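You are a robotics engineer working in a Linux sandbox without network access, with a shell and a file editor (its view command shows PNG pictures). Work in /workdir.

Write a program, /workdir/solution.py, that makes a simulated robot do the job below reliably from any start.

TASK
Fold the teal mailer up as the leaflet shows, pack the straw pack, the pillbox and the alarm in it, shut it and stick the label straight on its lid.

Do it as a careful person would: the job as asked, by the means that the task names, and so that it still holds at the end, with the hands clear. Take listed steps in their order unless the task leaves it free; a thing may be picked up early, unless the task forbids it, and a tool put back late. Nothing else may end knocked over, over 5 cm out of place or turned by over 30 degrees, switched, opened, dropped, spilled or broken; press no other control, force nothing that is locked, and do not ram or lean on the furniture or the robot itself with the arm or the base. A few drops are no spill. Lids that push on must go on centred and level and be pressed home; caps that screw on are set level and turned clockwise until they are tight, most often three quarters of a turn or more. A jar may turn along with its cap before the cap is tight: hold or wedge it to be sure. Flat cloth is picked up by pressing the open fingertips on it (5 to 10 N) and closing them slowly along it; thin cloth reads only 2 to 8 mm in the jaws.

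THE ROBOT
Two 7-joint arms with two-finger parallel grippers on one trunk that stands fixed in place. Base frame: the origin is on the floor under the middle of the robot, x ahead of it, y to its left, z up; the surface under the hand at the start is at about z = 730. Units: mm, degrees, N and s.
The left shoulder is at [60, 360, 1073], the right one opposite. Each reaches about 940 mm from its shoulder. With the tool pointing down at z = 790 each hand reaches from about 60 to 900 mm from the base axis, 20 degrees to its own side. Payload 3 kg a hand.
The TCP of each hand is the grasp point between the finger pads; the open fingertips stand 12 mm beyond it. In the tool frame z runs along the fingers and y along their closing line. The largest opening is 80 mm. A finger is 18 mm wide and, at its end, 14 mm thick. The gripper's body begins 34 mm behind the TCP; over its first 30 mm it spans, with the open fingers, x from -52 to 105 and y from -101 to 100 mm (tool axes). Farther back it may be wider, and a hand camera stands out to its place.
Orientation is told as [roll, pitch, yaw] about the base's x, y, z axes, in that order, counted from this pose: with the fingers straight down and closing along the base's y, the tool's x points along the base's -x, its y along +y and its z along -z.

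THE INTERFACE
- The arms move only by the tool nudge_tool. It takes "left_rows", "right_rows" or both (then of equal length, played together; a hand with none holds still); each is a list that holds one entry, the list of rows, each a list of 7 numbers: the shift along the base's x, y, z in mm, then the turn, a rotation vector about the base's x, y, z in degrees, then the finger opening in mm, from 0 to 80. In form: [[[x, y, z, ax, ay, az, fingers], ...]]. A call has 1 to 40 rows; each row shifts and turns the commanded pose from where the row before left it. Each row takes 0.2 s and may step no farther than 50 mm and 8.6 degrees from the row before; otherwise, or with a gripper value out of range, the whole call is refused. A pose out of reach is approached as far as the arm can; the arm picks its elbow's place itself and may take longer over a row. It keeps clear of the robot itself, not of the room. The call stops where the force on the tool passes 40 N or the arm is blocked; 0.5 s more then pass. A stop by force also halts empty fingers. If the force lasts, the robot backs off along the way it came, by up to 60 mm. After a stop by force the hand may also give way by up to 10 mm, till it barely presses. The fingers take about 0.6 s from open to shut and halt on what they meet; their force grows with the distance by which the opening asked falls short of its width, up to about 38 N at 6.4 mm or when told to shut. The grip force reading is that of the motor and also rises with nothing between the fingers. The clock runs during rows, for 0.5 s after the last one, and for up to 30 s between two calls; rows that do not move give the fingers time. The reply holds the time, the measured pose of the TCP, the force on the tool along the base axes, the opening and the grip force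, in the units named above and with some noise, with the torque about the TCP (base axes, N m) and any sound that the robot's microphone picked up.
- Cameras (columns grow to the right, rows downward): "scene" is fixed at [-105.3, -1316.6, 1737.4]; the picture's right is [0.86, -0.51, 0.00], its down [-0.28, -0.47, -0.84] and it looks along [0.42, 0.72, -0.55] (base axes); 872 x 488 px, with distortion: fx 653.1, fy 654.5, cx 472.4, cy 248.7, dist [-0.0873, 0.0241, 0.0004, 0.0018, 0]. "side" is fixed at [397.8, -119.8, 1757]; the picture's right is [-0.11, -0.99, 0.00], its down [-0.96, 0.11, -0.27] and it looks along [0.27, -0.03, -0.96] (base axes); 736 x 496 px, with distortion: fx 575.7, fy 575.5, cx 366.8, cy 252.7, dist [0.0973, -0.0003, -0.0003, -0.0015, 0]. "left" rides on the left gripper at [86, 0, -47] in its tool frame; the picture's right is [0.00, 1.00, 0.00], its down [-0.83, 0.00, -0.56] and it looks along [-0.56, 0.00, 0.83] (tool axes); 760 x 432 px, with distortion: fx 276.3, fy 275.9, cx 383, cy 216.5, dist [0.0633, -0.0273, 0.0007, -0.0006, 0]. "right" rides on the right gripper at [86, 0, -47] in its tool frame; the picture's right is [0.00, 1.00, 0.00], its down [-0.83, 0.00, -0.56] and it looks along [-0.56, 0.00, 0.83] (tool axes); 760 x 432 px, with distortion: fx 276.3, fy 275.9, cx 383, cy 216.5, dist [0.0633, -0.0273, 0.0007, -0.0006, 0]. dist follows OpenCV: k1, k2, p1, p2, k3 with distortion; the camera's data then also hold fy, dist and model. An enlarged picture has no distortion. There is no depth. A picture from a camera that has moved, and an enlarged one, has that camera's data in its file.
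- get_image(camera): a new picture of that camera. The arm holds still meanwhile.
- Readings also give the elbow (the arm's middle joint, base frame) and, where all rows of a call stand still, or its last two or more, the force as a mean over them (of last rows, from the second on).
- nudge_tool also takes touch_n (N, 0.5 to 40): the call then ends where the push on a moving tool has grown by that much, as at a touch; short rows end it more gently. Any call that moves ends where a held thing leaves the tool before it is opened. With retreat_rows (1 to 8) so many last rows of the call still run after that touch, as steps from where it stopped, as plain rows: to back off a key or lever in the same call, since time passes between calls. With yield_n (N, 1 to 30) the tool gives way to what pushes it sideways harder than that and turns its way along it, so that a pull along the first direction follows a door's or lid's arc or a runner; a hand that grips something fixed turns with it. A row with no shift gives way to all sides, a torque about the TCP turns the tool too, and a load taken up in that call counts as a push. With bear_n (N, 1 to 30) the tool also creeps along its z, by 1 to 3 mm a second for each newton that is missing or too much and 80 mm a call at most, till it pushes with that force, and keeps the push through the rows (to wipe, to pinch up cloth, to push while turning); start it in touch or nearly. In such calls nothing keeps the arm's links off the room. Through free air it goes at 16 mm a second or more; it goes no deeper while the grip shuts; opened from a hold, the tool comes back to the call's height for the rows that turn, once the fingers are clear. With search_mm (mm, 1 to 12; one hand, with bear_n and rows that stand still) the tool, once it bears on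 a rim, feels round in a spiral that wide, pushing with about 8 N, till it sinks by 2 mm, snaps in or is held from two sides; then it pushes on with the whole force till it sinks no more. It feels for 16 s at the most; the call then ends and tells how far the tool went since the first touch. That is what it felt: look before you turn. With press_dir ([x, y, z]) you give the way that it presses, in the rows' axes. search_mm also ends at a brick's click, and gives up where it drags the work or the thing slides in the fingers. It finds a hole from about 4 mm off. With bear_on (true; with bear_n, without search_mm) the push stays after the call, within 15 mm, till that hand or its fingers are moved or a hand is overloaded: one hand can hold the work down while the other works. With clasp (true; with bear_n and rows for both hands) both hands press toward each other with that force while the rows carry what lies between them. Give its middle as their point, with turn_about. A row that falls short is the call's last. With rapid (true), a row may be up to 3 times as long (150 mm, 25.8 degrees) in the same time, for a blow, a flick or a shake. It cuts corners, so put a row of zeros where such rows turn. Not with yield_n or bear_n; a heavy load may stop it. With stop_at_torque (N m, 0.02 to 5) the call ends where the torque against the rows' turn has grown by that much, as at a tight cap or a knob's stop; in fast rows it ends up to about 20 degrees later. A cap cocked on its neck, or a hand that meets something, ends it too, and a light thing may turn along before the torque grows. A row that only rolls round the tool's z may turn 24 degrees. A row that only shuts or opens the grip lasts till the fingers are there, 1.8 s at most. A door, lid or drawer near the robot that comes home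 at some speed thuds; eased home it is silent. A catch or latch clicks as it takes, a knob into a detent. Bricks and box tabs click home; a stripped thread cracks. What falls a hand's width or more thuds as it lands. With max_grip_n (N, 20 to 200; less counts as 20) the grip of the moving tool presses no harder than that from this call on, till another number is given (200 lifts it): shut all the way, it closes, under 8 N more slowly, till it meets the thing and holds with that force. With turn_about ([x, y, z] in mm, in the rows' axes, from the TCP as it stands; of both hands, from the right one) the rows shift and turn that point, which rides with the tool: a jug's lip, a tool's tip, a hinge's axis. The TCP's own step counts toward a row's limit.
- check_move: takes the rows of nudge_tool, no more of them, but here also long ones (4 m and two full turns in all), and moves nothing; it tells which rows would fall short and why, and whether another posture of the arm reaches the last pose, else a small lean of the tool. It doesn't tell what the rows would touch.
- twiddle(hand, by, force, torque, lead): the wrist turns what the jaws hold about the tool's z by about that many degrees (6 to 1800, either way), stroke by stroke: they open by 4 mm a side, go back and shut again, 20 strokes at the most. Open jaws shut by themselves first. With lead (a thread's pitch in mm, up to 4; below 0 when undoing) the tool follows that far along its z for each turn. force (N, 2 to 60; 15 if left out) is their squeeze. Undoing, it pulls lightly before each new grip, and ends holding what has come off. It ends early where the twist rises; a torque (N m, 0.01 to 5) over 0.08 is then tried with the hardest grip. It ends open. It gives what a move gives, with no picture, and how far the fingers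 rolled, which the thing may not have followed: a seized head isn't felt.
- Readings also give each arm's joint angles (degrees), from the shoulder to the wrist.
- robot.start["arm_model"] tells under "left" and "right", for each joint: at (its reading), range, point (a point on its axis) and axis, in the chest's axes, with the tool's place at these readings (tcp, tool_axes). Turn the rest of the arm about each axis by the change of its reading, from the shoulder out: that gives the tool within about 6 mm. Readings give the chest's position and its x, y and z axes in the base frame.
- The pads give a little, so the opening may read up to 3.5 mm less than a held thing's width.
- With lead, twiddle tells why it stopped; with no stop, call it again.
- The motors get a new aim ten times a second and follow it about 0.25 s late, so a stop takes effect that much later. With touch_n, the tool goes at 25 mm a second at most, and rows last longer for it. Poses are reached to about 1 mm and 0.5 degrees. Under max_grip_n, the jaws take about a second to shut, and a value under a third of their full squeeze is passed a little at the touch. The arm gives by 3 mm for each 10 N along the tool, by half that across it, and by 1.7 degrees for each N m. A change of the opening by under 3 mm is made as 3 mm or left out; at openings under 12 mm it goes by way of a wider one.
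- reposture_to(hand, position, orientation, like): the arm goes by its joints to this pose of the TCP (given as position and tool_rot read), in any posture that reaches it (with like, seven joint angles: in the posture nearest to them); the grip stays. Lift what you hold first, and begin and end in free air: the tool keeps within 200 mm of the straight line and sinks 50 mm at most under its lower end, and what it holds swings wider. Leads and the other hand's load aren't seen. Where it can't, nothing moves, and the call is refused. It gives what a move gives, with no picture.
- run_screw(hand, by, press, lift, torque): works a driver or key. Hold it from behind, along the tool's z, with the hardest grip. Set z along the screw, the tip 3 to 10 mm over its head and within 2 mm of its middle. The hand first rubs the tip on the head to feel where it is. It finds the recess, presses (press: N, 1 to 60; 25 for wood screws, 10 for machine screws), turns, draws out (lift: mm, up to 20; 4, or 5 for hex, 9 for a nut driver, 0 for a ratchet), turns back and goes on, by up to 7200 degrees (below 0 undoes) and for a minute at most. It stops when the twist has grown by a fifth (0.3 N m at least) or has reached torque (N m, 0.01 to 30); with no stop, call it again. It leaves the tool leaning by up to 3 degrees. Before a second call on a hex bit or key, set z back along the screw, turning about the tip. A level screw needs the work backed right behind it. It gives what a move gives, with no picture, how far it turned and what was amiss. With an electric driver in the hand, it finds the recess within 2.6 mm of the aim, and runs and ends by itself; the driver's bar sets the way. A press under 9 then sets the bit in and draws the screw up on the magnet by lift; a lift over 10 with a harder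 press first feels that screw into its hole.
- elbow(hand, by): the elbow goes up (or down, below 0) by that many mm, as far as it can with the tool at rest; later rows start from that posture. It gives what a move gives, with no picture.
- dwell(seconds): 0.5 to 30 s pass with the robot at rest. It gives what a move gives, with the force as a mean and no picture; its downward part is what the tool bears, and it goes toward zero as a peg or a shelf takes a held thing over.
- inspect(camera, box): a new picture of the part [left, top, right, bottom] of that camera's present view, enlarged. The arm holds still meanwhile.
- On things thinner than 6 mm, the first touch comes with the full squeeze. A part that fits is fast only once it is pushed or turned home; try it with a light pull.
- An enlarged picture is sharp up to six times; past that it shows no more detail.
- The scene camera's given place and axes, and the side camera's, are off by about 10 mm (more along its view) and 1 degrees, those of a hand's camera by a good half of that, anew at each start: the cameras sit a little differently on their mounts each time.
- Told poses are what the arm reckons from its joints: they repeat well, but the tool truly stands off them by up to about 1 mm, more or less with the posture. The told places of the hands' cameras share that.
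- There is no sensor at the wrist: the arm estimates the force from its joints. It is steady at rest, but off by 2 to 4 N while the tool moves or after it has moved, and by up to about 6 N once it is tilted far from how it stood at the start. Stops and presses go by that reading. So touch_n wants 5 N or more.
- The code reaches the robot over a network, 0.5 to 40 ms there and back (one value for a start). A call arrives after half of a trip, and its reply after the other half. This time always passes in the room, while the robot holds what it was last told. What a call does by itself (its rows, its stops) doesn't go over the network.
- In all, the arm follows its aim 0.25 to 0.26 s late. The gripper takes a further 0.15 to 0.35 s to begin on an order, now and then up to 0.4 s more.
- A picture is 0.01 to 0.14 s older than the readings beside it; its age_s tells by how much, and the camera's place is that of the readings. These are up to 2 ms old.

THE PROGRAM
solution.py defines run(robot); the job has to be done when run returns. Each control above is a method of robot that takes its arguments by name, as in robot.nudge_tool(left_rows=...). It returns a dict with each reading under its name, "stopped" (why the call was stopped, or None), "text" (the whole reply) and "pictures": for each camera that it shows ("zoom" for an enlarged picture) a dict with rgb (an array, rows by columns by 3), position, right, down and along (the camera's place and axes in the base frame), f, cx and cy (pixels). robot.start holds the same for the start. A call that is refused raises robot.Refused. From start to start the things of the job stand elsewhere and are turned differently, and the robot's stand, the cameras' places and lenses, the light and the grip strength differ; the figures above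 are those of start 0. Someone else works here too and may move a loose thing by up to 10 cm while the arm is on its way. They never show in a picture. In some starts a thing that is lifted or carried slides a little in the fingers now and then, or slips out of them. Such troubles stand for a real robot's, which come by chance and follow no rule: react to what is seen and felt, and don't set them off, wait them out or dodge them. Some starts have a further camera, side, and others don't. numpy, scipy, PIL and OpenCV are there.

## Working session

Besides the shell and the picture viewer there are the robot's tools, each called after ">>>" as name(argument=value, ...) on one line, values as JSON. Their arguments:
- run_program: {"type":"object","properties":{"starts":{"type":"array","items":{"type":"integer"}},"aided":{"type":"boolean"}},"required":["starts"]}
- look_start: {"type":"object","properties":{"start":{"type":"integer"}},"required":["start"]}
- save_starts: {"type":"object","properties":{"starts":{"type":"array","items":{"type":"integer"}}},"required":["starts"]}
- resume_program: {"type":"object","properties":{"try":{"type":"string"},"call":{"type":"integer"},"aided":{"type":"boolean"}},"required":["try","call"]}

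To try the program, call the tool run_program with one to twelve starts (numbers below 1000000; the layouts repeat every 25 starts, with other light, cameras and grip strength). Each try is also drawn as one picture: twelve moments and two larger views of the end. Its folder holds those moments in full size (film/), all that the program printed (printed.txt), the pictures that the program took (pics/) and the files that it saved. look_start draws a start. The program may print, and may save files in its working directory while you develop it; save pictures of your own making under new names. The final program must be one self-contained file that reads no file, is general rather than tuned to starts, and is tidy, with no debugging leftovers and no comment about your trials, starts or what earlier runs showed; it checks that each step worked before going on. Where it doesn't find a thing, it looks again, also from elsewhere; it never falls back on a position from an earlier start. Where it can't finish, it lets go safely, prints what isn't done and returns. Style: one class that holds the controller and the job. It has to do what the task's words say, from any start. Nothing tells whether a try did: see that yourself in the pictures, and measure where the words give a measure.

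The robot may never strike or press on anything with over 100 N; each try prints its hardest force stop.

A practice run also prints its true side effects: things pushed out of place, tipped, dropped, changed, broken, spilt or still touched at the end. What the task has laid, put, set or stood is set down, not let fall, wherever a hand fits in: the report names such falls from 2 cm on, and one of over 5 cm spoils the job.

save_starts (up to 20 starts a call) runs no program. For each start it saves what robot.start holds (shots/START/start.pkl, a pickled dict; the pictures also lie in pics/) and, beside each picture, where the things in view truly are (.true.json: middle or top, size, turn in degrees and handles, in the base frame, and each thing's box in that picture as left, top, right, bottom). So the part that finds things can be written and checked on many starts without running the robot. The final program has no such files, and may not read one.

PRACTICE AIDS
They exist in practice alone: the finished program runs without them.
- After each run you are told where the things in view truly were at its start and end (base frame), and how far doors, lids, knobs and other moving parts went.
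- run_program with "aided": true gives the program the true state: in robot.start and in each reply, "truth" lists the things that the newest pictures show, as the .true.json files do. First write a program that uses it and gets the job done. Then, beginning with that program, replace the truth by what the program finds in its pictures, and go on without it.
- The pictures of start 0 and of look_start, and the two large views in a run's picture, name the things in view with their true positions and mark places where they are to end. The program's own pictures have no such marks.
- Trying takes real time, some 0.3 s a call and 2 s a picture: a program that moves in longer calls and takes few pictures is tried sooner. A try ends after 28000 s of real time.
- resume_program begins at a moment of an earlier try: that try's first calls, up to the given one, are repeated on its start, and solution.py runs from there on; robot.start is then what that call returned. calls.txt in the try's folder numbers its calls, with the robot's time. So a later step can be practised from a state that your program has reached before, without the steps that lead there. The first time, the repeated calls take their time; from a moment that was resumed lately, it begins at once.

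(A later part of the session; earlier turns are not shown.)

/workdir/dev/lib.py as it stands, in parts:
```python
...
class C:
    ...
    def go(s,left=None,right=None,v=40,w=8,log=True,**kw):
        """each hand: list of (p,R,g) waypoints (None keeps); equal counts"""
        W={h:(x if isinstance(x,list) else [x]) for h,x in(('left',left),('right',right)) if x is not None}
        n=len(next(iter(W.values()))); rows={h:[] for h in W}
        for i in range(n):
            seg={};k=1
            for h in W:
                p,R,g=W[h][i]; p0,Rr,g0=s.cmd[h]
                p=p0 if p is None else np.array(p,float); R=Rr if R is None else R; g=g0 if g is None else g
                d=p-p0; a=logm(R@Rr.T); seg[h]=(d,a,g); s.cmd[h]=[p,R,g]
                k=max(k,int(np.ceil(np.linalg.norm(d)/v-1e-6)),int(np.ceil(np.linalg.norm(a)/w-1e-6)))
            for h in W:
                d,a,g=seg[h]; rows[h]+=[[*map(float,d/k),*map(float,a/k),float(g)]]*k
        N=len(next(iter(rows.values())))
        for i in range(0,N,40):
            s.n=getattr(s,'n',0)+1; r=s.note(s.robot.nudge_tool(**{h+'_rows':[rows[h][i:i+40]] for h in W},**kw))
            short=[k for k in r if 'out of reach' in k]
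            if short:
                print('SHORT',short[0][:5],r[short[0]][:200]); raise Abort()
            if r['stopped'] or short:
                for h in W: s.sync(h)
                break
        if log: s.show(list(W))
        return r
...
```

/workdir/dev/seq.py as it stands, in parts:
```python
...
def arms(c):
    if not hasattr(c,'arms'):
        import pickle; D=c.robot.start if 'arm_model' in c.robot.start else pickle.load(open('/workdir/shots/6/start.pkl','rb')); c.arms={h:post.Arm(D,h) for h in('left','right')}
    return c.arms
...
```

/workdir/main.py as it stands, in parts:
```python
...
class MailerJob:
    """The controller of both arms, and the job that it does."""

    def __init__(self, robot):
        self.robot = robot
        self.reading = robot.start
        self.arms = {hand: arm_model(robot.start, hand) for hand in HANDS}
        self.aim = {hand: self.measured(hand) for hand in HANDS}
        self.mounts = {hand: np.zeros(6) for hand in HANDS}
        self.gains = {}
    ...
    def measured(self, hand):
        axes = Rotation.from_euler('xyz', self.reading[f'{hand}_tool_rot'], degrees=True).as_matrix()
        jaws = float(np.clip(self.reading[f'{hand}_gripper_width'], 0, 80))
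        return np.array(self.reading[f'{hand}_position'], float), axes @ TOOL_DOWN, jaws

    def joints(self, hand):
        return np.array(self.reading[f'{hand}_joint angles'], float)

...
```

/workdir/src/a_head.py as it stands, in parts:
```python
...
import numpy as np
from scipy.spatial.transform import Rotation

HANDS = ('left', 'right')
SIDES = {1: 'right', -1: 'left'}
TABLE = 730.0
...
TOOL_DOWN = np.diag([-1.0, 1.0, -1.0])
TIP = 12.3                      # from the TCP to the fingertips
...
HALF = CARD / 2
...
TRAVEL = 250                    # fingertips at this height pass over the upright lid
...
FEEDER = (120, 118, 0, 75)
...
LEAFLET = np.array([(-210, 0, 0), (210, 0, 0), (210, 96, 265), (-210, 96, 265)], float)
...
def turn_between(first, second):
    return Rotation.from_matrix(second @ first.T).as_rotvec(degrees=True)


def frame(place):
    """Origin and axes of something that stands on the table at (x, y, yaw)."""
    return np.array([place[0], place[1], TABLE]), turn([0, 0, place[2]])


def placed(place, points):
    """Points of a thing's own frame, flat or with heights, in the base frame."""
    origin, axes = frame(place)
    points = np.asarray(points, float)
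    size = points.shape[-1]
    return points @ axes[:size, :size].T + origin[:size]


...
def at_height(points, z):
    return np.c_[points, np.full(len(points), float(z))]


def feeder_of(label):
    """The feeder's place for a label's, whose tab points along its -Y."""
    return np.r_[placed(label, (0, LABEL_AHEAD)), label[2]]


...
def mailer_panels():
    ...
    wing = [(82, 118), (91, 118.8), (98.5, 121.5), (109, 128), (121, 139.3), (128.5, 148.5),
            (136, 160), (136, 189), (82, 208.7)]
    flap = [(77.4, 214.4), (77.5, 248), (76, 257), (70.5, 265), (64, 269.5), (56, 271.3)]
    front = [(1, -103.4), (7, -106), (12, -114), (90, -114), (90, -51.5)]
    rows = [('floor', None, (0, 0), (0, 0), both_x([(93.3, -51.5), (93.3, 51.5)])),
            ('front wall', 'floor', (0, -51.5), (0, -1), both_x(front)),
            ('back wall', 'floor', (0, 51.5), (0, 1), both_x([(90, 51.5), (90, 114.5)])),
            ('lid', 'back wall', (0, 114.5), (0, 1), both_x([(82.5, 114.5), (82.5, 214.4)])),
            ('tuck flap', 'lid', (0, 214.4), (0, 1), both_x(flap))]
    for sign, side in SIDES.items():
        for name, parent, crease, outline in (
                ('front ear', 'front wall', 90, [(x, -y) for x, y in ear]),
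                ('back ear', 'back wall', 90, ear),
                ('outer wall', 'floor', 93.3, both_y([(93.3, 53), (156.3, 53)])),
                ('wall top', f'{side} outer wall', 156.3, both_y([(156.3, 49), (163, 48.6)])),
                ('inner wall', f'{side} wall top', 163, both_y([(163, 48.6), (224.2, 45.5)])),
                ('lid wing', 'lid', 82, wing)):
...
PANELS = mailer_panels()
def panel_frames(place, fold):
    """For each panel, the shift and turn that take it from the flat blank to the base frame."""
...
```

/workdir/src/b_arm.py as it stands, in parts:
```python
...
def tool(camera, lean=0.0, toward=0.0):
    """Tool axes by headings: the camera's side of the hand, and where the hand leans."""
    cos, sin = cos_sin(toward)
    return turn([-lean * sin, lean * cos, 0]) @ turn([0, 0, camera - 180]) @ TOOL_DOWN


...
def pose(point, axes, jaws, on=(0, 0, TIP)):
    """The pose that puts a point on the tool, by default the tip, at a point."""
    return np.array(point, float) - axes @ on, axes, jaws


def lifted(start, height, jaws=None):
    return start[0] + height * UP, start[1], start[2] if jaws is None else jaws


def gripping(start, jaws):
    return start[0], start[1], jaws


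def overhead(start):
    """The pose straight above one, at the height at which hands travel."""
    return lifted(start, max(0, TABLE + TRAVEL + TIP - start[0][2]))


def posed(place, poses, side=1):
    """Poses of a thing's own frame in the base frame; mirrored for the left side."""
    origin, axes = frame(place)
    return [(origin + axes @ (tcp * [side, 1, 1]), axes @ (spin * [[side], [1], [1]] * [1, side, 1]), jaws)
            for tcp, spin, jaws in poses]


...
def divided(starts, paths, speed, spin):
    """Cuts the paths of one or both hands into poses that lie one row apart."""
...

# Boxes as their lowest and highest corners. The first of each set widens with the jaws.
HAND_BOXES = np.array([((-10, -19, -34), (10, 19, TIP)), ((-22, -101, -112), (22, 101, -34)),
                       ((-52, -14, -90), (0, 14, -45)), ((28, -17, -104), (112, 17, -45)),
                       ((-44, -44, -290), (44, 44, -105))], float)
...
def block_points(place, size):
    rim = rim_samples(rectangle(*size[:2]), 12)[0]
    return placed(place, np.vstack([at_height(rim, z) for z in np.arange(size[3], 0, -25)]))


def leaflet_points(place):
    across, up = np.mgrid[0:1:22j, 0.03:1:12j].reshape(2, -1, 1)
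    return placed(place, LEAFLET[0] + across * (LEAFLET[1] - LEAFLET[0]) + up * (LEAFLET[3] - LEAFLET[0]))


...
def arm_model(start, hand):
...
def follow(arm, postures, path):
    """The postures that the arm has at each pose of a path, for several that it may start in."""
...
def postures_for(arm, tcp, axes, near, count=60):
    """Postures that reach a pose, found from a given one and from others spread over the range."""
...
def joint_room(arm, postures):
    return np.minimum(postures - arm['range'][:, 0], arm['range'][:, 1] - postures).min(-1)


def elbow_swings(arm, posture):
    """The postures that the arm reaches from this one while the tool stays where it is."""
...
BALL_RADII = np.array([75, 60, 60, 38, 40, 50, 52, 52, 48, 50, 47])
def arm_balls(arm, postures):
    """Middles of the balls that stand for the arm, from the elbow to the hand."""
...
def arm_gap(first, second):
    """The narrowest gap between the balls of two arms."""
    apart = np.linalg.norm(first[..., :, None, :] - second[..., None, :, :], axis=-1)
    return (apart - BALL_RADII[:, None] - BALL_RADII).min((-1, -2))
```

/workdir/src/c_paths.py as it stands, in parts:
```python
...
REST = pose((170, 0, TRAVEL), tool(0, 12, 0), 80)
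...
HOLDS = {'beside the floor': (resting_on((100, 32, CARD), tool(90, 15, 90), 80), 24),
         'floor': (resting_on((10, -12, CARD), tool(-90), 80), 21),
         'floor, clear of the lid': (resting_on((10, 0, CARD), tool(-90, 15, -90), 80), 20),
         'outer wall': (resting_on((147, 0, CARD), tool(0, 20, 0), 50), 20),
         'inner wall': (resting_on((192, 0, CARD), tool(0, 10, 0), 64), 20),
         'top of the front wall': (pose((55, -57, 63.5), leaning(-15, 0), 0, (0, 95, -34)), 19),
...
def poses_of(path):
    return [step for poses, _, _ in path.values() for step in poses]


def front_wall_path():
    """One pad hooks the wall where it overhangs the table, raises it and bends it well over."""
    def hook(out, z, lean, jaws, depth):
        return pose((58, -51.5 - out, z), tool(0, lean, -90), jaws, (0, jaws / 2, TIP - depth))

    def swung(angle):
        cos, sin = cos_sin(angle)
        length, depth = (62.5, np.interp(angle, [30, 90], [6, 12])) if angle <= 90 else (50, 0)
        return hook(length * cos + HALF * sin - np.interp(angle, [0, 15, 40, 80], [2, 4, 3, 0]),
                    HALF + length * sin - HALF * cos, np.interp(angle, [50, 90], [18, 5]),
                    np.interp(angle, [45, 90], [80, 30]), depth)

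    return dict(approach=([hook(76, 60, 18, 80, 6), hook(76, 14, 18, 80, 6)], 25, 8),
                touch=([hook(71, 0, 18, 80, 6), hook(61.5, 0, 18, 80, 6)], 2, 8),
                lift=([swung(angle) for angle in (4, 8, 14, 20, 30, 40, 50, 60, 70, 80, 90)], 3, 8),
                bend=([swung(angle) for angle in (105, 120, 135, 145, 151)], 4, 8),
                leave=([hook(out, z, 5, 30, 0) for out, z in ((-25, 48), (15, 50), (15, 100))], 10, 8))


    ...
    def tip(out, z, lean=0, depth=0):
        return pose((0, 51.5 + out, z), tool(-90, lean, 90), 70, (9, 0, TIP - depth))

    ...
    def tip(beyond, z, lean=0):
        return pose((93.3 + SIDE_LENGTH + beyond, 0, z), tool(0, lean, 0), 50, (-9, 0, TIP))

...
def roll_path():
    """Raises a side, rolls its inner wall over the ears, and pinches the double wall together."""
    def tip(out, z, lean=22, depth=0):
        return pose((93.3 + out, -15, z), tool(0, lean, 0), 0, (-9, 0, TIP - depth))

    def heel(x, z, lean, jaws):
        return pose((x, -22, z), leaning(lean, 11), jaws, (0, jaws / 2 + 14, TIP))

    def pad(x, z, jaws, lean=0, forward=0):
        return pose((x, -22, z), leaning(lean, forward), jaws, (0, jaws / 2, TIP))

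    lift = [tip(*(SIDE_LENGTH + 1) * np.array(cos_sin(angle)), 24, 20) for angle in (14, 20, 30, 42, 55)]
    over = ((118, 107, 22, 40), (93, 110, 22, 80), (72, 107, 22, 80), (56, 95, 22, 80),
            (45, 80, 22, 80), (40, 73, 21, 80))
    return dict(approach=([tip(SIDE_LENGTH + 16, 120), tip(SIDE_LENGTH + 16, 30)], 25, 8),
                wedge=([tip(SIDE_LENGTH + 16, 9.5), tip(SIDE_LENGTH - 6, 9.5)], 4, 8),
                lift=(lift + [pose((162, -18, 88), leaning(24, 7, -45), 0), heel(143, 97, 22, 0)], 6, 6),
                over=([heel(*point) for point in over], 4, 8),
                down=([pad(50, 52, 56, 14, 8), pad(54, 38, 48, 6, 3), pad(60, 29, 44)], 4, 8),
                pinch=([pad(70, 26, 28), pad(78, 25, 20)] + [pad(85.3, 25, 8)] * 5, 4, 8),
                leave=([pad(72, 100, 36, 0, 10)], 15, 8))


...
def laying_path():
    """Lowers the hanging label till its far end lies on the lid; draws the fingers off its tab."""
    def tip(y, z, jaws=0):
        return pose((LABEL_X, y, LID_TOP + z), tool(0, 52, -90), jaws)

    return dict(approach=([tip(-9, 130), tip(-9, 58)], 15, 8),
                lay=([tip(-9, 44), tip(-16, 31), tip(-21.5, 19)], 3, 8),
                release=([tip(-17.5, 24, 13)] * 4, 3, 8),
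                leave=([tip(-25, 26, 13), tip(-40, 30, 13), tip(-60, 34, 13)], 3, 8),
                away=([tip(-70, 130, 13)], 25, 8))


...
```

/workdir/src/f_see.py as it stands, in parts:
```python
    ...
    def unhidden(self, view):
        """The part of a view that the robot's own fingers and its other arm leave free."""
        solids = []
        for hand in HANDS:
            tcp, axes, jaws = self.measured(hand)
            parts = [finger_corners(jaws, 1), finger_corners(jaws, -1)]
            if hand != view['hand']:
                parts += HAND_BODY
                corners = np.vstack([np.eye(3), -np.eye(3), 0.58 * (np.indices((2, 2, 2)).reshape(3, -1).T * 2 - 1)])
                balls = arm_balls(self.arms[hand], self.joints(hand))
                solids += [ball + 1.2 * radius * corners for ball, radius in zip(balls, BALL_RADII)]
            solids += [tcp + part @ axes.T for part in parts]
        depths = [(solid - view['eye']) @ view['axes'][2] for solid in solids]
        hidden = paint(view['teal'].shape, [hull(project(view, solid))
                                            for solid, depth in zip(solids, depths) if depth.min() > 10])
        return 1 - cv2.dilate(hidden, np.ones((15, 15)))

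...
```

```bash
cd /workdir; python3 - <<'E'
p='src/c_paths.py'; s=open(p).read()
s=s.replace("leave=([pad(72, 100, 36, 0, 10)], 15, 8))","leave=([pad(72, 100, 36, 0, 10), pose((190, -40, 130), tool(-60), 36)], 15, 8))")
s=s.replace("tip(-9, 44), tip(-16, 31)","tip(-9.3, 44.5), tip(-17.5, 31)")
open(p,'w').write(s)
E
cat > src/e_move.py <<'E'


class MailerJob:
    """The controller of both arms, and the job that it does."""

    def __init__(self, robot):
        self.robot = robot
        self.reading = robot.start
        self.arms = {hand: arm_model(robot.start, hand) for hand in HANDS}
        self.aim = {hand: self.measured(hand) for hand in HANDS}
        self.holder = None              # the hand that holds the mailer in place
        self.mounts = {hand: np.zeros(6) for hand in HANDS}
        self.gains = {}
        self.place = None               # the mailer's x, y and yaw
        self.fold = {name: 0.0 for name in PANELS if name != 'floor'}
        self.bent = set()               # the creases that are no longer known to be flat
        self.edge = self.left_edge = self.leaflet = None
        self.things = {}                # the places of the label and of the items still to be packed
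        self.wall_place = self.box_place = None

    # ------------------------------------------------------------------------ moving

    def measured(self, hand):
        axes = Rotation.from_euler('xyz', self.reading[f'{hand}_tool_rot'], degrees=True).as_matrix()
        jaws = float(np.clip(self.reading[f'{hand}_gripper_width'], 0, 80))
        return np.array(self.reading[f'{hand}_position'], float), axes @ TOOL_DOWN, jaws

    def joints(self, hand):
        return np.array(self.reading[f'{hand}_joint angles'], float)

    def settle(self, *hands):
        """Counts the next moves from where the hands are measured to be."""
        for hand in hands:
            self.aim[hand] = gripping(self.measured(hand), self.aim[hand][2])

    def play(self, steps, **options):
        """Sends one call; gives the reason if it was stopped or fell short."""
        rows = {hand: [] for hand in steps[0]}
        for step in steps:
            for hand, (tcp, axes, jaws) in step.items():
                start, start_axes, _ = self.aim[hand]
                rows[hand].append([float(value) for value in (*tcp - start, *turn_between(start_axes, axes), jaws)])
            self.aim.update(step)
        self.reading = self.robot.nudge_tool(**{f'{hand}_rows': [rows[hand]] for hand in rows}, **options)
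        reason = self.reading['stopped'] or next((key for key in self.reading if 'out of reach' in key), None)
        if reason:
            self.settle(*rows)
        return reason

    def move(self, paths, speed=40, spin=8, **options):
        """Takes one or both hands along their paths; raises if something is in the way."""
        steps, resumed = divided(self.aim, paths, speed, spin), 0
        while steps:
            sent, steps = steps[:40], steps[40:]
            reason = self.play(sent, **options)
            if not reason:
                continue
            offsets = [max(np.linalg.norm(tcp - self.aim[hand][0])
                           + 2 * np.linalg.norm(turn_between(axes, self.aim[hand][1]))
                           for hand, (tcp, axes, _) in step.items()) for step in sent]
            reached = int(np.argmin(offsets))
            if 'out of reach' in reason and offsets[-1] < 12:
                continue
            if resumed == 3 or not any(words in reason for words in ('near the other arm', 'left the tool')):
                raise RuntimeError(reason)
            resumed += 1
            steps = sent[min(reached + 1, len(sent) - 1):] + steps
            steps = divided(self.aim, {hand: [step[hand] for step in steps] for hand in paths}, speed + 1, 8.5)

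    def work(self, side, poses, speed=30, spin=8, **options):
        """Takes the hand of one side through poses in the mailer's frame."""
        self.move({SIDES[side]: posed(self.place, poses, side)}, speed, spin, **options)

    def strokes(self, side, path, *names):
        for name in names:
            self.work(side, *path[name])

    def shift(self, hand, height, speed=25):
        self.move({hand: [lifted(self.aim[hand], height)]}, speed)

    def set_jaws(self, hand, jaws):
        self.move({hand: [gripping(self.aim[hand], jaws)] * 4})

    def wait(self, seconds):
        self.reading = self.robot.dwell(seconds=seconds)

    def bear(self, hand, force, rows=6, keep=False):
        """Presses straight down with a force, and keeps that up afterward if asked to."""
        self.play([{hand: self.aim[hand]}] * rows, bear_n=force, bear_on=keep, press_dir=[0.0, 0.0, -1.0])
        self.settle(hand)

    def press(self, side, touch, force, keep=False):
        """Comes down to the pose in which the hand touches something, and presses on that."""
        self.work(side, [lifted(touch, 14)], 25)
        self.settle(SIDES[side])
        self.work(side, [lifted(touch, 4)], 4)
        self.work(side, [lifted(touch, -2.2)], 1.3)
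        self.bear(SIDES[side], force, keep=keep)

    def skim_table(self, hand):
        """From 4 mm over the table: feels for it, and ends with the fingertips just clear of it."""
        self.settle(hand)
        clear = lifted(self.aim[hand], TABLE + TIP + 0.8 - self.aim[hand][0][2])
        self.move({hand: [lifted(clear, -0.5)]}, 1)
        self.bear(hand, 7, 4)
        goal = self.aim[hand][0][2] + 0.8
        for _ in range(6):
            short = goal - self.aim[hand][0][2]
            if abs(short) < 0.3:
                break
            self.shift(hand, short, 1)
            self.settle(hand)
        self.aim[hand] = (np.r_[self.aim[hand][0][:2], clear[0][2]], *self.aim[hand][1:])

    def obstacles(self):
        """Points of the things that stay where they are."""
        return np.vstack([leaflet_points(self.leaflet), block_points(feeder_of(self.things['label']), FEEDER)])

    def rate_postures(self, hand, postures, path):
        """Follows a path from each of some postures: their merits, and the arm's balls on the way."""
        arm = self.arms[hand]
        passed = follow(arm, postures, path)
        balls = arm_balls(arm, passed)
        points = [self.obstacles()[::3]] + [at_height(PANELS[name]['rim'][::3], HALF) @ axes.T + shift for name, (shift, axes)
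                                           in panel_frames(self.place, self.fold).items() if name in ('lid', 'tuck flap')]
        apart = cdist(balls[:, :, :8].reshape(-1, 3), np.vstack(points)).min(1).reshape(*passed.shape[:2], 8)
        clear = (np.minimum(apart, balls[:, :, :8, 2] - TABLE) - BALL_RADII[:8]).min((0, 2))
        swing = np.abs(passed[..., 2] - 10).max(0)
        merit = (3 * np.minimum(joint_room(arm, passed).min(0), 20) + 2 * np.minimum(clear, 40)
                 - 0.15 * swing - np.maximum(swing - 55, 0) - 0.1 * np.abs(passed[..., 4]).max(0))
        return merit, balls

    def reposture(self, hand, goal, posture):
        turned = Rotation.from_matrix(goal[1] @ TOOL_DOWN).as_euler('xyz', degrees=True)
        self.reading = self.robot.reposture_to(hand=hand, position=goal[0].tolist(),
                                               orientation=turned.tolist(), like=posture.tolist())
        self.settle(hand)

    def arrange(self, paths):
        """Swings the elbows to where both arms can follow their paths, clear of each other."""
        steps = divided(self.aim, paths, 60, 20)
        swings = {hand: elbow_swings(self.arms[hand], self.joints(hand)) for hand in HANDS}
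        (left, left_balls), (right, right_balls) = (
            self.rate_postures(hand, swings[hand], [step[hand] for step in steps]) for hand in HANDS)
        gaps = np.min([arm_gap(first[:, None], second) for first, second in zip(left_balls, right_balls)], 0)
        left[0] += 4
        right[0] += 4
        merit = 2 * np.minimum(gaps, 60) + left[:, None] + right
        for hand, best in zip(HANDS, np.unravel_index(merit.argmax(), merit.shape)):
            if best:
                self.reposture(hand, self.aim[hand], swings[hand][best])

    def arrange_one(self, hand, path):
        self.arrange({other: path if other == hand else [self.aim[other]] * len(path) for other in HANDS})

    def jump(self, hand, path):
        """Goes by the joints to a path's first pose, in the posture that suits the path best."""
        arm, other = self.arms[hand], HANDS[hand == 'left']
        postures = postures_for(arm, *path[0][:2], self.joints(hand), 200)
        if not len(postures):
            raise RuntimeError(f'the {hand} arm has no posture for that')
        merit, balls = self.rate_postures(hand, postures, path)
        merit += 2 * np.minimum(arm_gap(balls, arm_balls(self.arms[other], self.joints(other))).min(0), 60)
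        merit -= 0.1 * np.abs(postures - self.joints(hand))[:, :5].sum(1)
        self.reposture(hand, path[0], postures[merit.argmax()])

    def begin(self, side, path, grasp):
        """From rest: brings the other hand over its grasp on the mailer, both arms well arranged."""
        worker, self.holder = SIDES[side], SIDES[-side]
        poses = poses_of(path)
        poses = posed(self.place, [overhead(poses[0]), *poses, overhead(poses[-1]), REST], side)
        way = posed(self.place, [overhead(grasp), grasp], -side)
        self.arrange({worker: [self.aim[worker]] * 2 + poses, self.holder: way + way[-1:] * len(poses)})
        self.work(-side, [overhead(grasp), lifted(grasp, 90)], 35)

    def begin_holding(self, side, path, hold):
        """Holds the mailer down with the other hand, and brings this one to the start of its path."""
        touch, force = HOLDS[hold]
        self.begin(side, path, touch)
        self.press(-side, touch, force, keep=True)
        self.approach(side, path)

    def approach(self, side, path):
        poses, speed, spin = path['approach']
        self.work(side, [overhead(poses[0])], 35)
        self.work(side, poses, speed, spin)

    def rest(self):
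        """Takes both hands straight up and to their rest, the one that holds the mailer last."""
        rests = {hand: posed(self.place, [REST], side) for side, hand in SIDES.items()}
        for hand in sorted(HANDS, key=lambda hand: hand == self.holder):
            if self.aim[hand][2] < 8 < self.reading[f'{hand}_grasp_force']:
                self.set_jaws(hand, min(80, self.measured(hand)[2] + 25))
            if self.aim[hand][0][2] < TABLE + TRAVEL - 20:
                self.move({hand: [overhead(self.aim[hand])]}, 30)
            if self.holder:
                self.move({hand: rests[hand]})
        if not self.holder:
            self.move(rests)
        self.holder = None
        self.settle(*HANDS)
E
python3 - <<'E'
p='/workdir/src/a_head.py'; s=open(p).read()
s=s.replace("from scipy.spatial.transform","from scipy.spatial.distance import cdist\nfrom scipy.spatial.transform")
open(p,'w').write(s)
p='/workdir/src/f_see.py'; s=open(p).read()
s=s.replace('''        """The part of a view that the robot's own fingers and its other arm leave free."""
        solids = []
''','''        """The part of a view that shows neither the robot nor the leaflet."""
        solids = [] if self.leaflet is None else [placed(self.leaflet, LEAFLET)]
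''').replace('''                parts += HAND_BODY
                corners = np.vstack([np.eye(3), -np.eye(3), 0.58 * (np.indices((2, 2, 2)).reshape(3, -1).T * 2 - 1)])
                balls = arm_balls(self.arms[hand], self.joints(hand))
''','''                parts += [np.where(CUBE > 0, high, low) for low, high in HAND_BOXES[1:]]
                corners = np.vstack([np.eye(3), -np.eye(3), 0.58 * CUBE])
                balls = arm_balls(self.arms[hand], self.joints(hand))
''')
open(p,'w').write(s)
p='/workdir/src/b_arm.py'; s=open(p).read()
s=s.replace("# Boxes as their","CUBE = np.indices((2, 2, 2)).reshape(3, -1).T * 2 - 1\n# Boxes as their")
open(p,'w').write(s)
E
cat src/f_see.py | sed -n 1,45p
```

```text
    # ------------------------------------------------------------------------ seeing

    def picture(self, hand):
        """A new view from a hand's camera, its colours balanced on the table's."""
        shot = self.robot.get_image(camera=hand)['pictures'][hand]
        rgb = shot['rgb'].astype(np.float32)
        if hand not in self.gains:
            card = (rgb[..., 1] - rgb[..., 0] > 0.2 * (rgb[..., 1] + rgb[..., 0] + 10)).astype(np.uint8)
            card = cv2.morphologyEx(card, cv2.MORPH_OPEN, np.ones((21, 21)))
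            around = cv2.dilate(card, np.ones((35, 35))) > cv2.dilate(card, np.ones((13, 13)))
            if around.sum() > 2000:
                colour = np.median(rgb[around], 0)
                self.gains[hand] = (COLOURS['table'] / colour).astype(np.float32)
        rgb *= self.gains.get(hand, 1)
        green = rgb[..., 1] - rgb[..., 0]
        teal = cv2.GaussianBlur(green - 0.14 * (rgb[..., 1] + rgb[..., 0]), (0, 0), 0.8) > 1.5
        view = {'hand': hand, 'rgb': rgb, 'green': green, 'teal': teal.astype(np.uint8),
                'colours': name_colours(rgb),
                'told eye': np.array(shot['position']),
                'told axes': np.array([shot['right'], shot['down'], shot['along']]),
                'focal': np.array([shot['f'], shot.get('fy', shot['f'])]),
                'centre': np.array([shot['cx'], shot['cy']]), 'dist': shot.get('dist', np.zeros(5))}
        view = aim_view(view, self.mounts[hand])
        view['free'] = self.unhidden(view)
        return view

    def unhidden(self, view):
        """The part of a view that shows neither the robot nor the leaflet."""
        solids = [] if self.leaflet is None else [placed(self.leaflet, LEAFLET)]
        for hand in HANDS:
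            tcp, axes, jaws = self.measured(hand)
            parts = [finger_corners(jaws, 1), finger_corners(jaws, -1)]
            if hand != view['hand']:
                parts += [np.where(CUBE > 0, high, low) for low, high in HAND_BOXES[1:]]
                corners = np.vstack([np.eye(3), -np.eye(3), 0.58 * CUBE])
                balls = arm_balls(self.arms[hand], self.joints(hand))
                solids += [ball + 1.2 * radius * corners for ball, radius in zip(balls, BALL_RADII)]
            solids += [tcp + part @ axes.T for part in parts]
        depths = [(solid - view['eye']) @ view['axes'][2] for solid in solids]
        hidden = paint(view['teal'].shape, [hull(project(view, solid))
                                            for solid, depth in zip(solids, depths) if depth.min() > 10])
        return 1 - cv2.dilate(hidden, np.ones((15, 15)))

    def search_mailer(self, views, places, hinges):
```

```bash
cd /workdir && ls -la src dev && wc -l src/*.py && cat src/a_head.py
```

```text
dev:
total 8160
drwxr-xr-x 3 agent agent    4096 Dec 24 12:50 .
drwxr-xr-x 8 agent agent    4096 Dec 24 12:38 ..
drwxr-xr-x 2 agent agent    4096 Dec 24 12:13 __pycache__
-rw-r--r-- 1 agent agent    2399 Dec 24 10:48 arm.py
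-rw-r--r-- 1 agent agent     126 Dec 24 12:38 build.py
-rw-r--r-- 1 agent agent    1146 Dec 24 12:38 fake.py
-rw-r--r-- 1 agent agent     743 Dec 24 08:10 geo.py
-rw-r--r-- 1 agent agent    1492 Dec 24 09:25 lay.py
-rw-r--r-- 1 agent agent    7361 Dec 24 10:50 lib.py
-rw-r--r-- 1 agent agent 2988902 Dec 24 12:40 m.png
-rw-r--r-- 1 agent agent 2963169 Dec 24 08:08 m2.png
-rw-r--r-- 1 agent agent    4819 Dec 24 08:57 model.py
-rw-r--r-- 1 agent agent     370 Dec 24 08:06 mont.py
-rw-r--r-- 1 agent agent     711 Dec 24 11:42 off.py
-rw-r--r-- 1 agent agent 2253170 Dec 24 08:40 ortho.png
-rw-r--r-- 1 agent agent    1394 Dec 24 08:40 ortho.py
-rw-r--r-- 1 agent agent    1140 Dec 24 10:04 paths.py
-rw-r--r-- 1 agent agent    3844 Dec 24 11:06 post.py
-rw-r--r-- 1 agent agent   18680 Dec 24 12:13 seq.py
-rw-r--r-- 1 agent agent     487 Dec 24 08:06 summ.py
-rw-r--r-- 1 agent agent    1262 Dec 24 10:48 t_arm.py
-rw-r--r-- 1 agent agent     844 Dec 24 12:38 t_cal.py
-rw-r--r-- 1 agent agent    1279 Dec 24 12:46 t_col.py
-rw-r--r-- 1 agent agent    1098 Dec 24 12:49 t_find.py
-rw-r--r-- 1 agent agent     863 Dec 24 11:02 t_ik.py
-rw-r--r-- 1 agent agent    1311 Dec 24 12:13 t_lab.py
-rw-r--r-- 1 agent agent     516 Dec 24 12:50 t_lab2.py
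-rw-r--r-- 1 agent agent    2337 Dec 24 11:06 t_post.py
-rw-r--r-- 1 agent agent    1374 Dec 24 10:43 t_roll.py
-rw-r--r-- 1 agent agent     703 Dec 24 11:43 t_wing.py
-rw-r--r-- 1 agent agent     594 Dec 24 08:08 tile.py
-rw-r--r-- 1 agent agent     230 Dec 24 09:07 tr.py

src:
total 76
drwxr-xr-x 2 agent agent  4096 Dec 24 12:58 .
drwxr-xr-x 8 agent agent  4096 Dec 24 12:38 ..
-rw-r--r-- 1 agent agent 14469 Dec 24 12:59 a_head.py
-rw-r--r-- 1 agent agent 10022 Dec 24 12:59 b_arm.py
-rw-r--r-- 1 agent agent 16211 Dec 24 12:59 c_paths.py
-rw-r--r-- 1 agent agent 10410 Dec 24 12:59 e_move.py
-rw-r--r-- 1 agent agent  9668 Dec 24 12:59 f_see.py
  325 src/a_head.py
  216 src/b_arm.py
  314 src/c_paths.py
  201 src/e_move.py
  163 src/f_see.py
 1219 total
"""Folds the teal mailer, packs it, shuts it and labels it with two arms and their cameras.

Units are mm, degrees, N and s. The mailer's frame has its origin under the middle of the floor
panel, X along the long side, Y toward the lid and Z up. A pose is (TCP, tool axes, jaw opening).
Steps that are done on both sides are written for the right side and mirrored for the left.
"""
import cv2
import numpy as np
from scipy.spatial.distance import cdist
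from scipy.spatial.transform import Rotation

HANDS = ('left', 'right')
SIDES = {1: 'right', -1: 'left'}
TABLE = 730.0
UP = np.array([0.0, 0.0, 1.0])
TOOL_DOWN = np.diag([-1.0, 1.0, -1.0])
TIP = 12.3                      # from the TCP to the fingertips
CARD = 2.7                      # thickness of the card
HALF = CARD / 2
LID_TOP = 65.7
TRAVEL = 250                    # fingertips at this height pass over the upright lid

COLOURS = {'table': (140, 125, 97), 'pink': (165, 100, 120), 'red': (125, 40, 35),
           'orange': (150, 75, 32), 'yellow': (150, 120, 28), 'green': (45, 95, 48),
           'teal': (40, 88, 86), 'blue': (40, 63, 112), 'violet': (78, 45, 108),
           'grey': (80, 80, 77), 'white': (180, 177, 166), 'black': (42, 44, 46)}
# For each thing: length, width, foot and top of its coloured part; its colours; the colours
# that tell it from the others; and the colours around it.
THINGS = {'straw pack': ((130, 36, 0, 16), 'pink', 'pink', 'table teal'),
          'pillbox': ((119, 32, 16, 16), 'red orange yellow green teal blue violet', 'green blue violet', 'table'),
          'alarm': ((62, 40, 0, 15), 'grey black red', 'red', 'table teal'),
          'label': ((55, 80, 75, 75), 'white', 'white', 'grey black')}
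FEEDER = (120, 118, 0, 75)
ITEMS = ('straw pack', 'pillbox', 'alarm')
LEAFLET = np.array([(-210, 0, 0), (210, 0, 0), (210, 96, 265), (-210, 96, 265)], float)
LABEL_AHEAD = 43                # from the feeder's middle to the label's
LABEL_TAB = 26                  # the stiff end of the label that overhangs the peel bar
LABEL_X = 21                    # where the leaflet shows the label on the lid
PLAN_STEP = 4                   # the grid on which the table is mapped
PLAN = np.mgrid[200.0:1100:PLAN_STEP, -700.0:750:PLAN_STEP].transpose(1, 2, 0)


# ---------------------------------------------------------------------------- geometry

def cos_sin(angle):
    return np.cos(np.radians(angle)), np.sin(np.radians(angle))


def wrap(angle, period=360):
    return (angle + period / 2) % period - period / 2


def turn(vector):
    """The matrix of a rotation vector."""
    return cv2.Rodrigues(np.radians(np.array(vector, float)))[0]


def turn_between(first, second):
    return Rotation.from_matrix(second @ first.T).as_rotvec(degrees=True)


def frame(place):
    """Origin and axes of something that stands on the table at (x, y, yaw)."""
    return np.array([place[0], place[1], TABLE]), turn([0, 0, place[2]])


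def placed(place, points):
    """Points of a thing's own frame, flat or with heights, in the base frame."""
    origin, axes = frame(place)
    points = np.asarray(points, float)
    size = points.shape[-1]
    return points @ axes[:size, :size].T + origin[:size]


def rectangle(length, width):
    return np.array([(-1, -1), (1, -1), (1, 1), (-1, 1)]) * (length / 2, width / 2)


def at_height(points, z):
    return np.c_[points, np.full(len(points), float(z))]


def feeder_of(label):
    """The feeder's place for a label's, whose tab points along its -Y."""
    return np.r_[placed(label, (0, LABEL_AHEAD)), label[2]]


def rim_samples(outline, spacing):
    """Points along a counter-clockwise outline, and its outward normals there."""
    points, normals = [], []
    for start, end in zip(outline, np.roll(outline, -1, 0)):
        length = np.linalg.norm(end - start)
        count = max(1, int(length / spacing))
        points += [start + (end - start) * (i + 0.5) / count for i in range(count)]
        normals += [np.array([end[1] - start[1], start[0] - end[0]]) / length] * count
    return np.array(points), np.array(normals)


def distance_outside(outline, points):
    """How far each point lies outside an outline; below zero inside it."""
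    outline = np.asarray(outline, np.float32)
    return -np.array([cv2.pointPolygonTest(outline, (float(x), float(y)), True) for x, y in points])


def climb(score, start, steps, halvings):
    """Maximises a score by stepping along one coordinate at a time."""
    best, steps = np.array(start, float), np.array(steps, float)
    top = score(best)
    for _ in range(halvings + 1):
        for _ in range(20):
            before = top
            for move in np.diag(steps):
                for trial in (best + move, best - move):
                    value = score(trial)
                    if value > top:
                        best, top = trial, value
                        break
            if top == before:
                break
        steps /= 2
    return best, top


# ---------------------------------------------------------------------------- the mailer

def mailer_panels():
    """For each panel: its parent, its crease, its outline in the flat blank and its rim."""
    def both_x(half):
        return half + [(-x, y) for x, y in half[::-1]]

    def both_y(half):
        return half + [(x, -y) for x, y in half[::-1]]

    ear = [(90, 55), (133.5, 54.8), (137.5, 59), (137.3, 96.5), (112.5, 111), (90, 112.3)]
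    wing = [(82, 118), (91, 118.8), (98.5, 121.5), (109, 128), (121, 139.3), (128.5, 148.5),
            (136, 160), (136, 189), (82, 208.7)]
    flap = [(77.4, 214.4), (77.5, 248), (76, 257), (70.5, 265), (64, 269.5), (56, 271.3)]
    front = [(1, -103.4), (7, -106), (12, -114), (90, -114), (90, -51.5)]
    rows = [('floor', None, (0, 0), (0, 0), both_x([(93.3, -51.5), (93.3, 51.5)])),
            ('front wall', 'floor', (0, -51.5), (0, -1), both_x(front)),
            ('back wall', 'floor', (0, 51.5), (0, 1), both_x([(90, 51.5), (90, 114.5)])),
            ('lid', 'back wall', (0, 114.5), (0, 1), both_x([(82.5, 114.5), (82.5, 214.4)])),
            ('tuck flap', 'lid', (0, 214.4), (0, 1), both_x(flap))]
    for sign, side in SIDES.items():
        for name, parent, crease, outline in (
                ('front ear', 'front wall', 90, [(x, -y) for x, y in ear]),
                ('back ear', 'back wall', 90, ear),
                ('outer wall', 'floor', 93.3, both_y([(93.3, 53), (156.3, 53)])),
                ('wall top', f'{side} outer wall', 156.3, both_y([(156.3, 49), (163, 48.6)])),
                ('inner wall', f'{side} wall top', 163, both_y([(163, 48.6), (224.2, 45.5)])),
                ('lid wing', 'lid', 82, wing)):
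            rows.append((f'{side} {name}', parent, (sign * crease, 0), (sign, 0),
                         [(sign * x, y) for x, y in outline]))
    panels = {}
    for name, parent, crease, outward, outline in rows:
        outline = np.array(outline, float)
        if cv2.contourArea(outline.astype(np.float32), oriented=True) < 0:
            outline = outline[::-1]
        rim, normals = rim_samples(outline, 6)
        panels[name] = dict(parent=parent, crease=np.array([*crease, HALF]), outline=outline,
                            axis=np.cross([*outward, 0], UP), rim=rim, normals=normals)
    for name, panel in panels.items():
        beyond = panel['rim'] + panel['normals']
        joined = [other for key, other in panels.items()
                  if key == panel['parent'] or other['parent'] == name]
        panel['creased'] = np.any([distance_outside(other['outline'], beyond) < 0
                                   for other in joined], axis=0)
    return panels


PANELS = mailer_panels()


def panel_frames(place, fold):
    """For each panel, the shift and turn that take it from the flat blank to the base frame."""
    frames = {}
    for name, panel in PANELS.items():
        if panel['parent'] is None:
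            frames[name] = frame(place)
            continue
        shift, axes = frames[panel['parent']]
        bend = turn(panel['axis'] * fold[name])
        frames[name] = shift + axes @ (panel['crease'] - bend @ panel['crease']), axes @ bend
    return frames


def facing_height(view, shift, axes):
    """The height in the blank of that face of a panel which a camera sees."""
    return CARD if (view['eye'] - shift) @ axes[:, 2] > HALF else 0.0


def mailer_faces(view, frames):
    return [at_height(PANELS[name]['outline'], facing_height(view, shift, axes)) @ axes.T + shift
            for name, (shift, axes) in frames.items()]


# ---------------------------------------------------------------------------- pictures

def aim_view(view, mount):
    """The view with its camera set off from the told place by a turn and a shift of its mount."""
    axes = turn(mount[:3]) @ view['told axes']
    return dict(view, axes=axes, eye=view['told eye'] + mount[3:] @ view['told axes'])


def project(view, points):
    seen = (points - view['eye']) @ view['axes'].T
    depth = np.maximum(seen[..., 2], 5)
    x, y = seen[..., 0] / depth, seen[..., 1] / depth
    k1, k2, p1, p2, k3 = view['dist']
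    r2 = np.minimum(x * x + y * y, 3)
    gain = 1 + r2 * (k1 + r2 * (k2 + r2 * k3))
    u = x * gain + 2 * p1 * x * y + p2 * (r2 + 2 * x * x)
    v = y * gain + p1 * (r2 + 2 * y * y) + 2 * p2 * x * y
    return np.clip(np.stack([u, v], -1) * view['focal'] + view['centre'], -5000, 5000)


def sample(image, pixels):
    pixels = np.asarray(pixels, np.float32)
    return cv2.remap(image, pixels[..., 0], pixels[..., 1], cv2.INTER_LINEAR,
                     borderMode=cv2.BORDER_CONSTANT)


def paint(shape, polygons, scale=1.0):
    mask = np.zeros(shape, np.uint8)
    for polygon in polygons:
        corners = np.round(((polygon + 0.5) * scale - 0.5) * 8).astype(np.int32)
        cv2.fillPoly(mask, [corners], 1, shift=3)
    return mask


def hull(pixels):
    return cv2.convexHull(pixels.astype(np.float32))[:, 0]


def block_outline(view, place, size):
    """The outline in a view of a block that stands at a place."""
    corners = np.vstack([at_height(rectangle(*size[:2]), z) for z in size[2:]])
    return hull(project(view, placed(place, corners)))


def overlap(votes, polygons, scale=1.0):
    """The sum of a map of votes within the polygons."""
    return cv2.sumElems(votes * paint(votes.shape, polygons, scale))[0]


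def name_colours(rgb):
    """For each pixel, the number of the nearest of COLOURS; hue counts more than brightness."""
    def features(colours):
        logs = np.log(colours + 10)
        return logs - 0.72 * logs.mean(-1, keepdims=True)

    known = features(np.array(list(COLOURS.values()), np.float32))
    seen = features(cv2.GaussianBlur(rgb, (0, 0), 0.7))
    return np.argmax(seen @ known.T - (known ** 2).sum(1) / 2, -1).astype(np.uint8)


def coloured(view, names):
    return np.isin(view['colours'], [list(COLOURS).index(name) for name in names.split()])


def colour_votes(view, wanted, tolerated=''):
    """+1 where a view shows the wanted colours, 0 where tolerated ones or the robot, else -1."""
    return (2.0 * coloured(view, wanted) + coloured(view, tolerated) - 1).astype(np.float32) * view['free']


def plan_patch(length, width, yaw):
    """A rectangle as a filter on the grid of PLAN."""
    return paint((51, 51), [25 + placed((0, 0, yaw), rectangle(length, width))[:, ::-1] / PLAN_STEP])


def edge_offsets(image, pixels, normals, reach):
    """Along each normal: how far off the image drops most, and by how much."""
    steps = np.arange(-reach - 3, reach + 3.01, 0.5)
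    profiles = sample(image, pixels[:, None] + steps[:, None] * normals[:, None])
    drops = np.maximum(profiles[:, :-4] - profiles[:, 4:], 0)
    steps = steps[2:-2]
    peaks = steps[np.argmax(drops * np.exp(-0.5 * (steps / reach) ** 2), 1)]
    weights = drops ** 2 * (np.abs(steps - peaks[:, None]) <= 2) + 1e-9
    return weights @ steps / weights.sum(1), np.sqrt(weights.max(1))


def unit_normals(view, points, along, beyond):
    """Pixels of rim points, and the normals in the picture that point out of their face."""
    pixels = project(view, points)
    tangent = project(view, points + along) - pixels
    normals = np.c_[tangent[:, 1], -tangent[:, 0]]
    normals /= np.linalg.norm(normals, axis=1, keepdims=True) + 1e-9
    outward = np.sum((project(view, points + beyond) - pixels) * normals, 1)
    return pixels, normals * np.where(outward < 0, -1, 1)[:, None]


def mailer_edges(view, frames, reach):
    """Matches the model's outline with the teal's: (panel, points, normals, pixels seen)."""
    faces = [project(view, face) for face in mailer_faces(view, frames)]
    model = cv2.morphologyEx(paint(view['teal'].shape, faces), cv2.MORPH_CLOSE, np.ones((5, 5)))
    matches, expected = [], 0
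    for name, (shift, axes) in frames.items():
        panel = PANELS[name]
        near = facing_height(view, shift, axes)
        points = at_height(panel['rim'], near)
        beyond = at_height(panel['normals'], 0)
        points = points + beyond * HALF * 0.7 * panel['creased'][:, None]
        pixels, normals = unit_normals(view, points @ axes.T + shift,
                                       np.cross(UP, beyond) @ axes.T, beyond @ axes.T)
        across = pixels[:, None] + np.array([-4, 0, 2.5, 5])[:, None] * normals[:, None]
        on_outline = (sample(model, across)[:, 2:] == 0).all(1)
        on_outline &= (sample(view['free'], across) > 0).all(1)
        offsets, drops = edge_offsets(view['green'], pixels, normals, reach)
        seen = pixels + offsets[:, None] * normals
        teal = sample(view['teal'], seen[:, None] + np.array([-2, 2.5])[:, None] * normals[:, None])
        good = on_outline & (drops > 6) & (teal[:, 0] > 0) & (teal[:, 1] == 0)
        expected += on_outline.sum()
        if good.any():
            matches.append((name, points[good], normals[good], seen[good]))
    return matches, expected


def refine(misses, start, prior, spread, tolerance):
    """One robust Gauss-Newton step; also gives the misses before it and the uncertainty."""
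    miss = misses(start)
    slopes = np.array([(misses(start + step) - miss) / 0.1 for step in 0.1 * np.eye(len(start))]).T
    weights = 1 / (1 + (miss / tolerance) ** 2) ** 2 / 2
    inverse = np.linalg.inv(slopes.T @ (slopes * weights[:, None]) + np.diag(1 / spread ** 2))
    step = inverse @ (slopes.T @ (miss * weights) + (start - prior) / spread ** 2)
    return start - step, miss, np.sqrt(np.diag(inverse))
```

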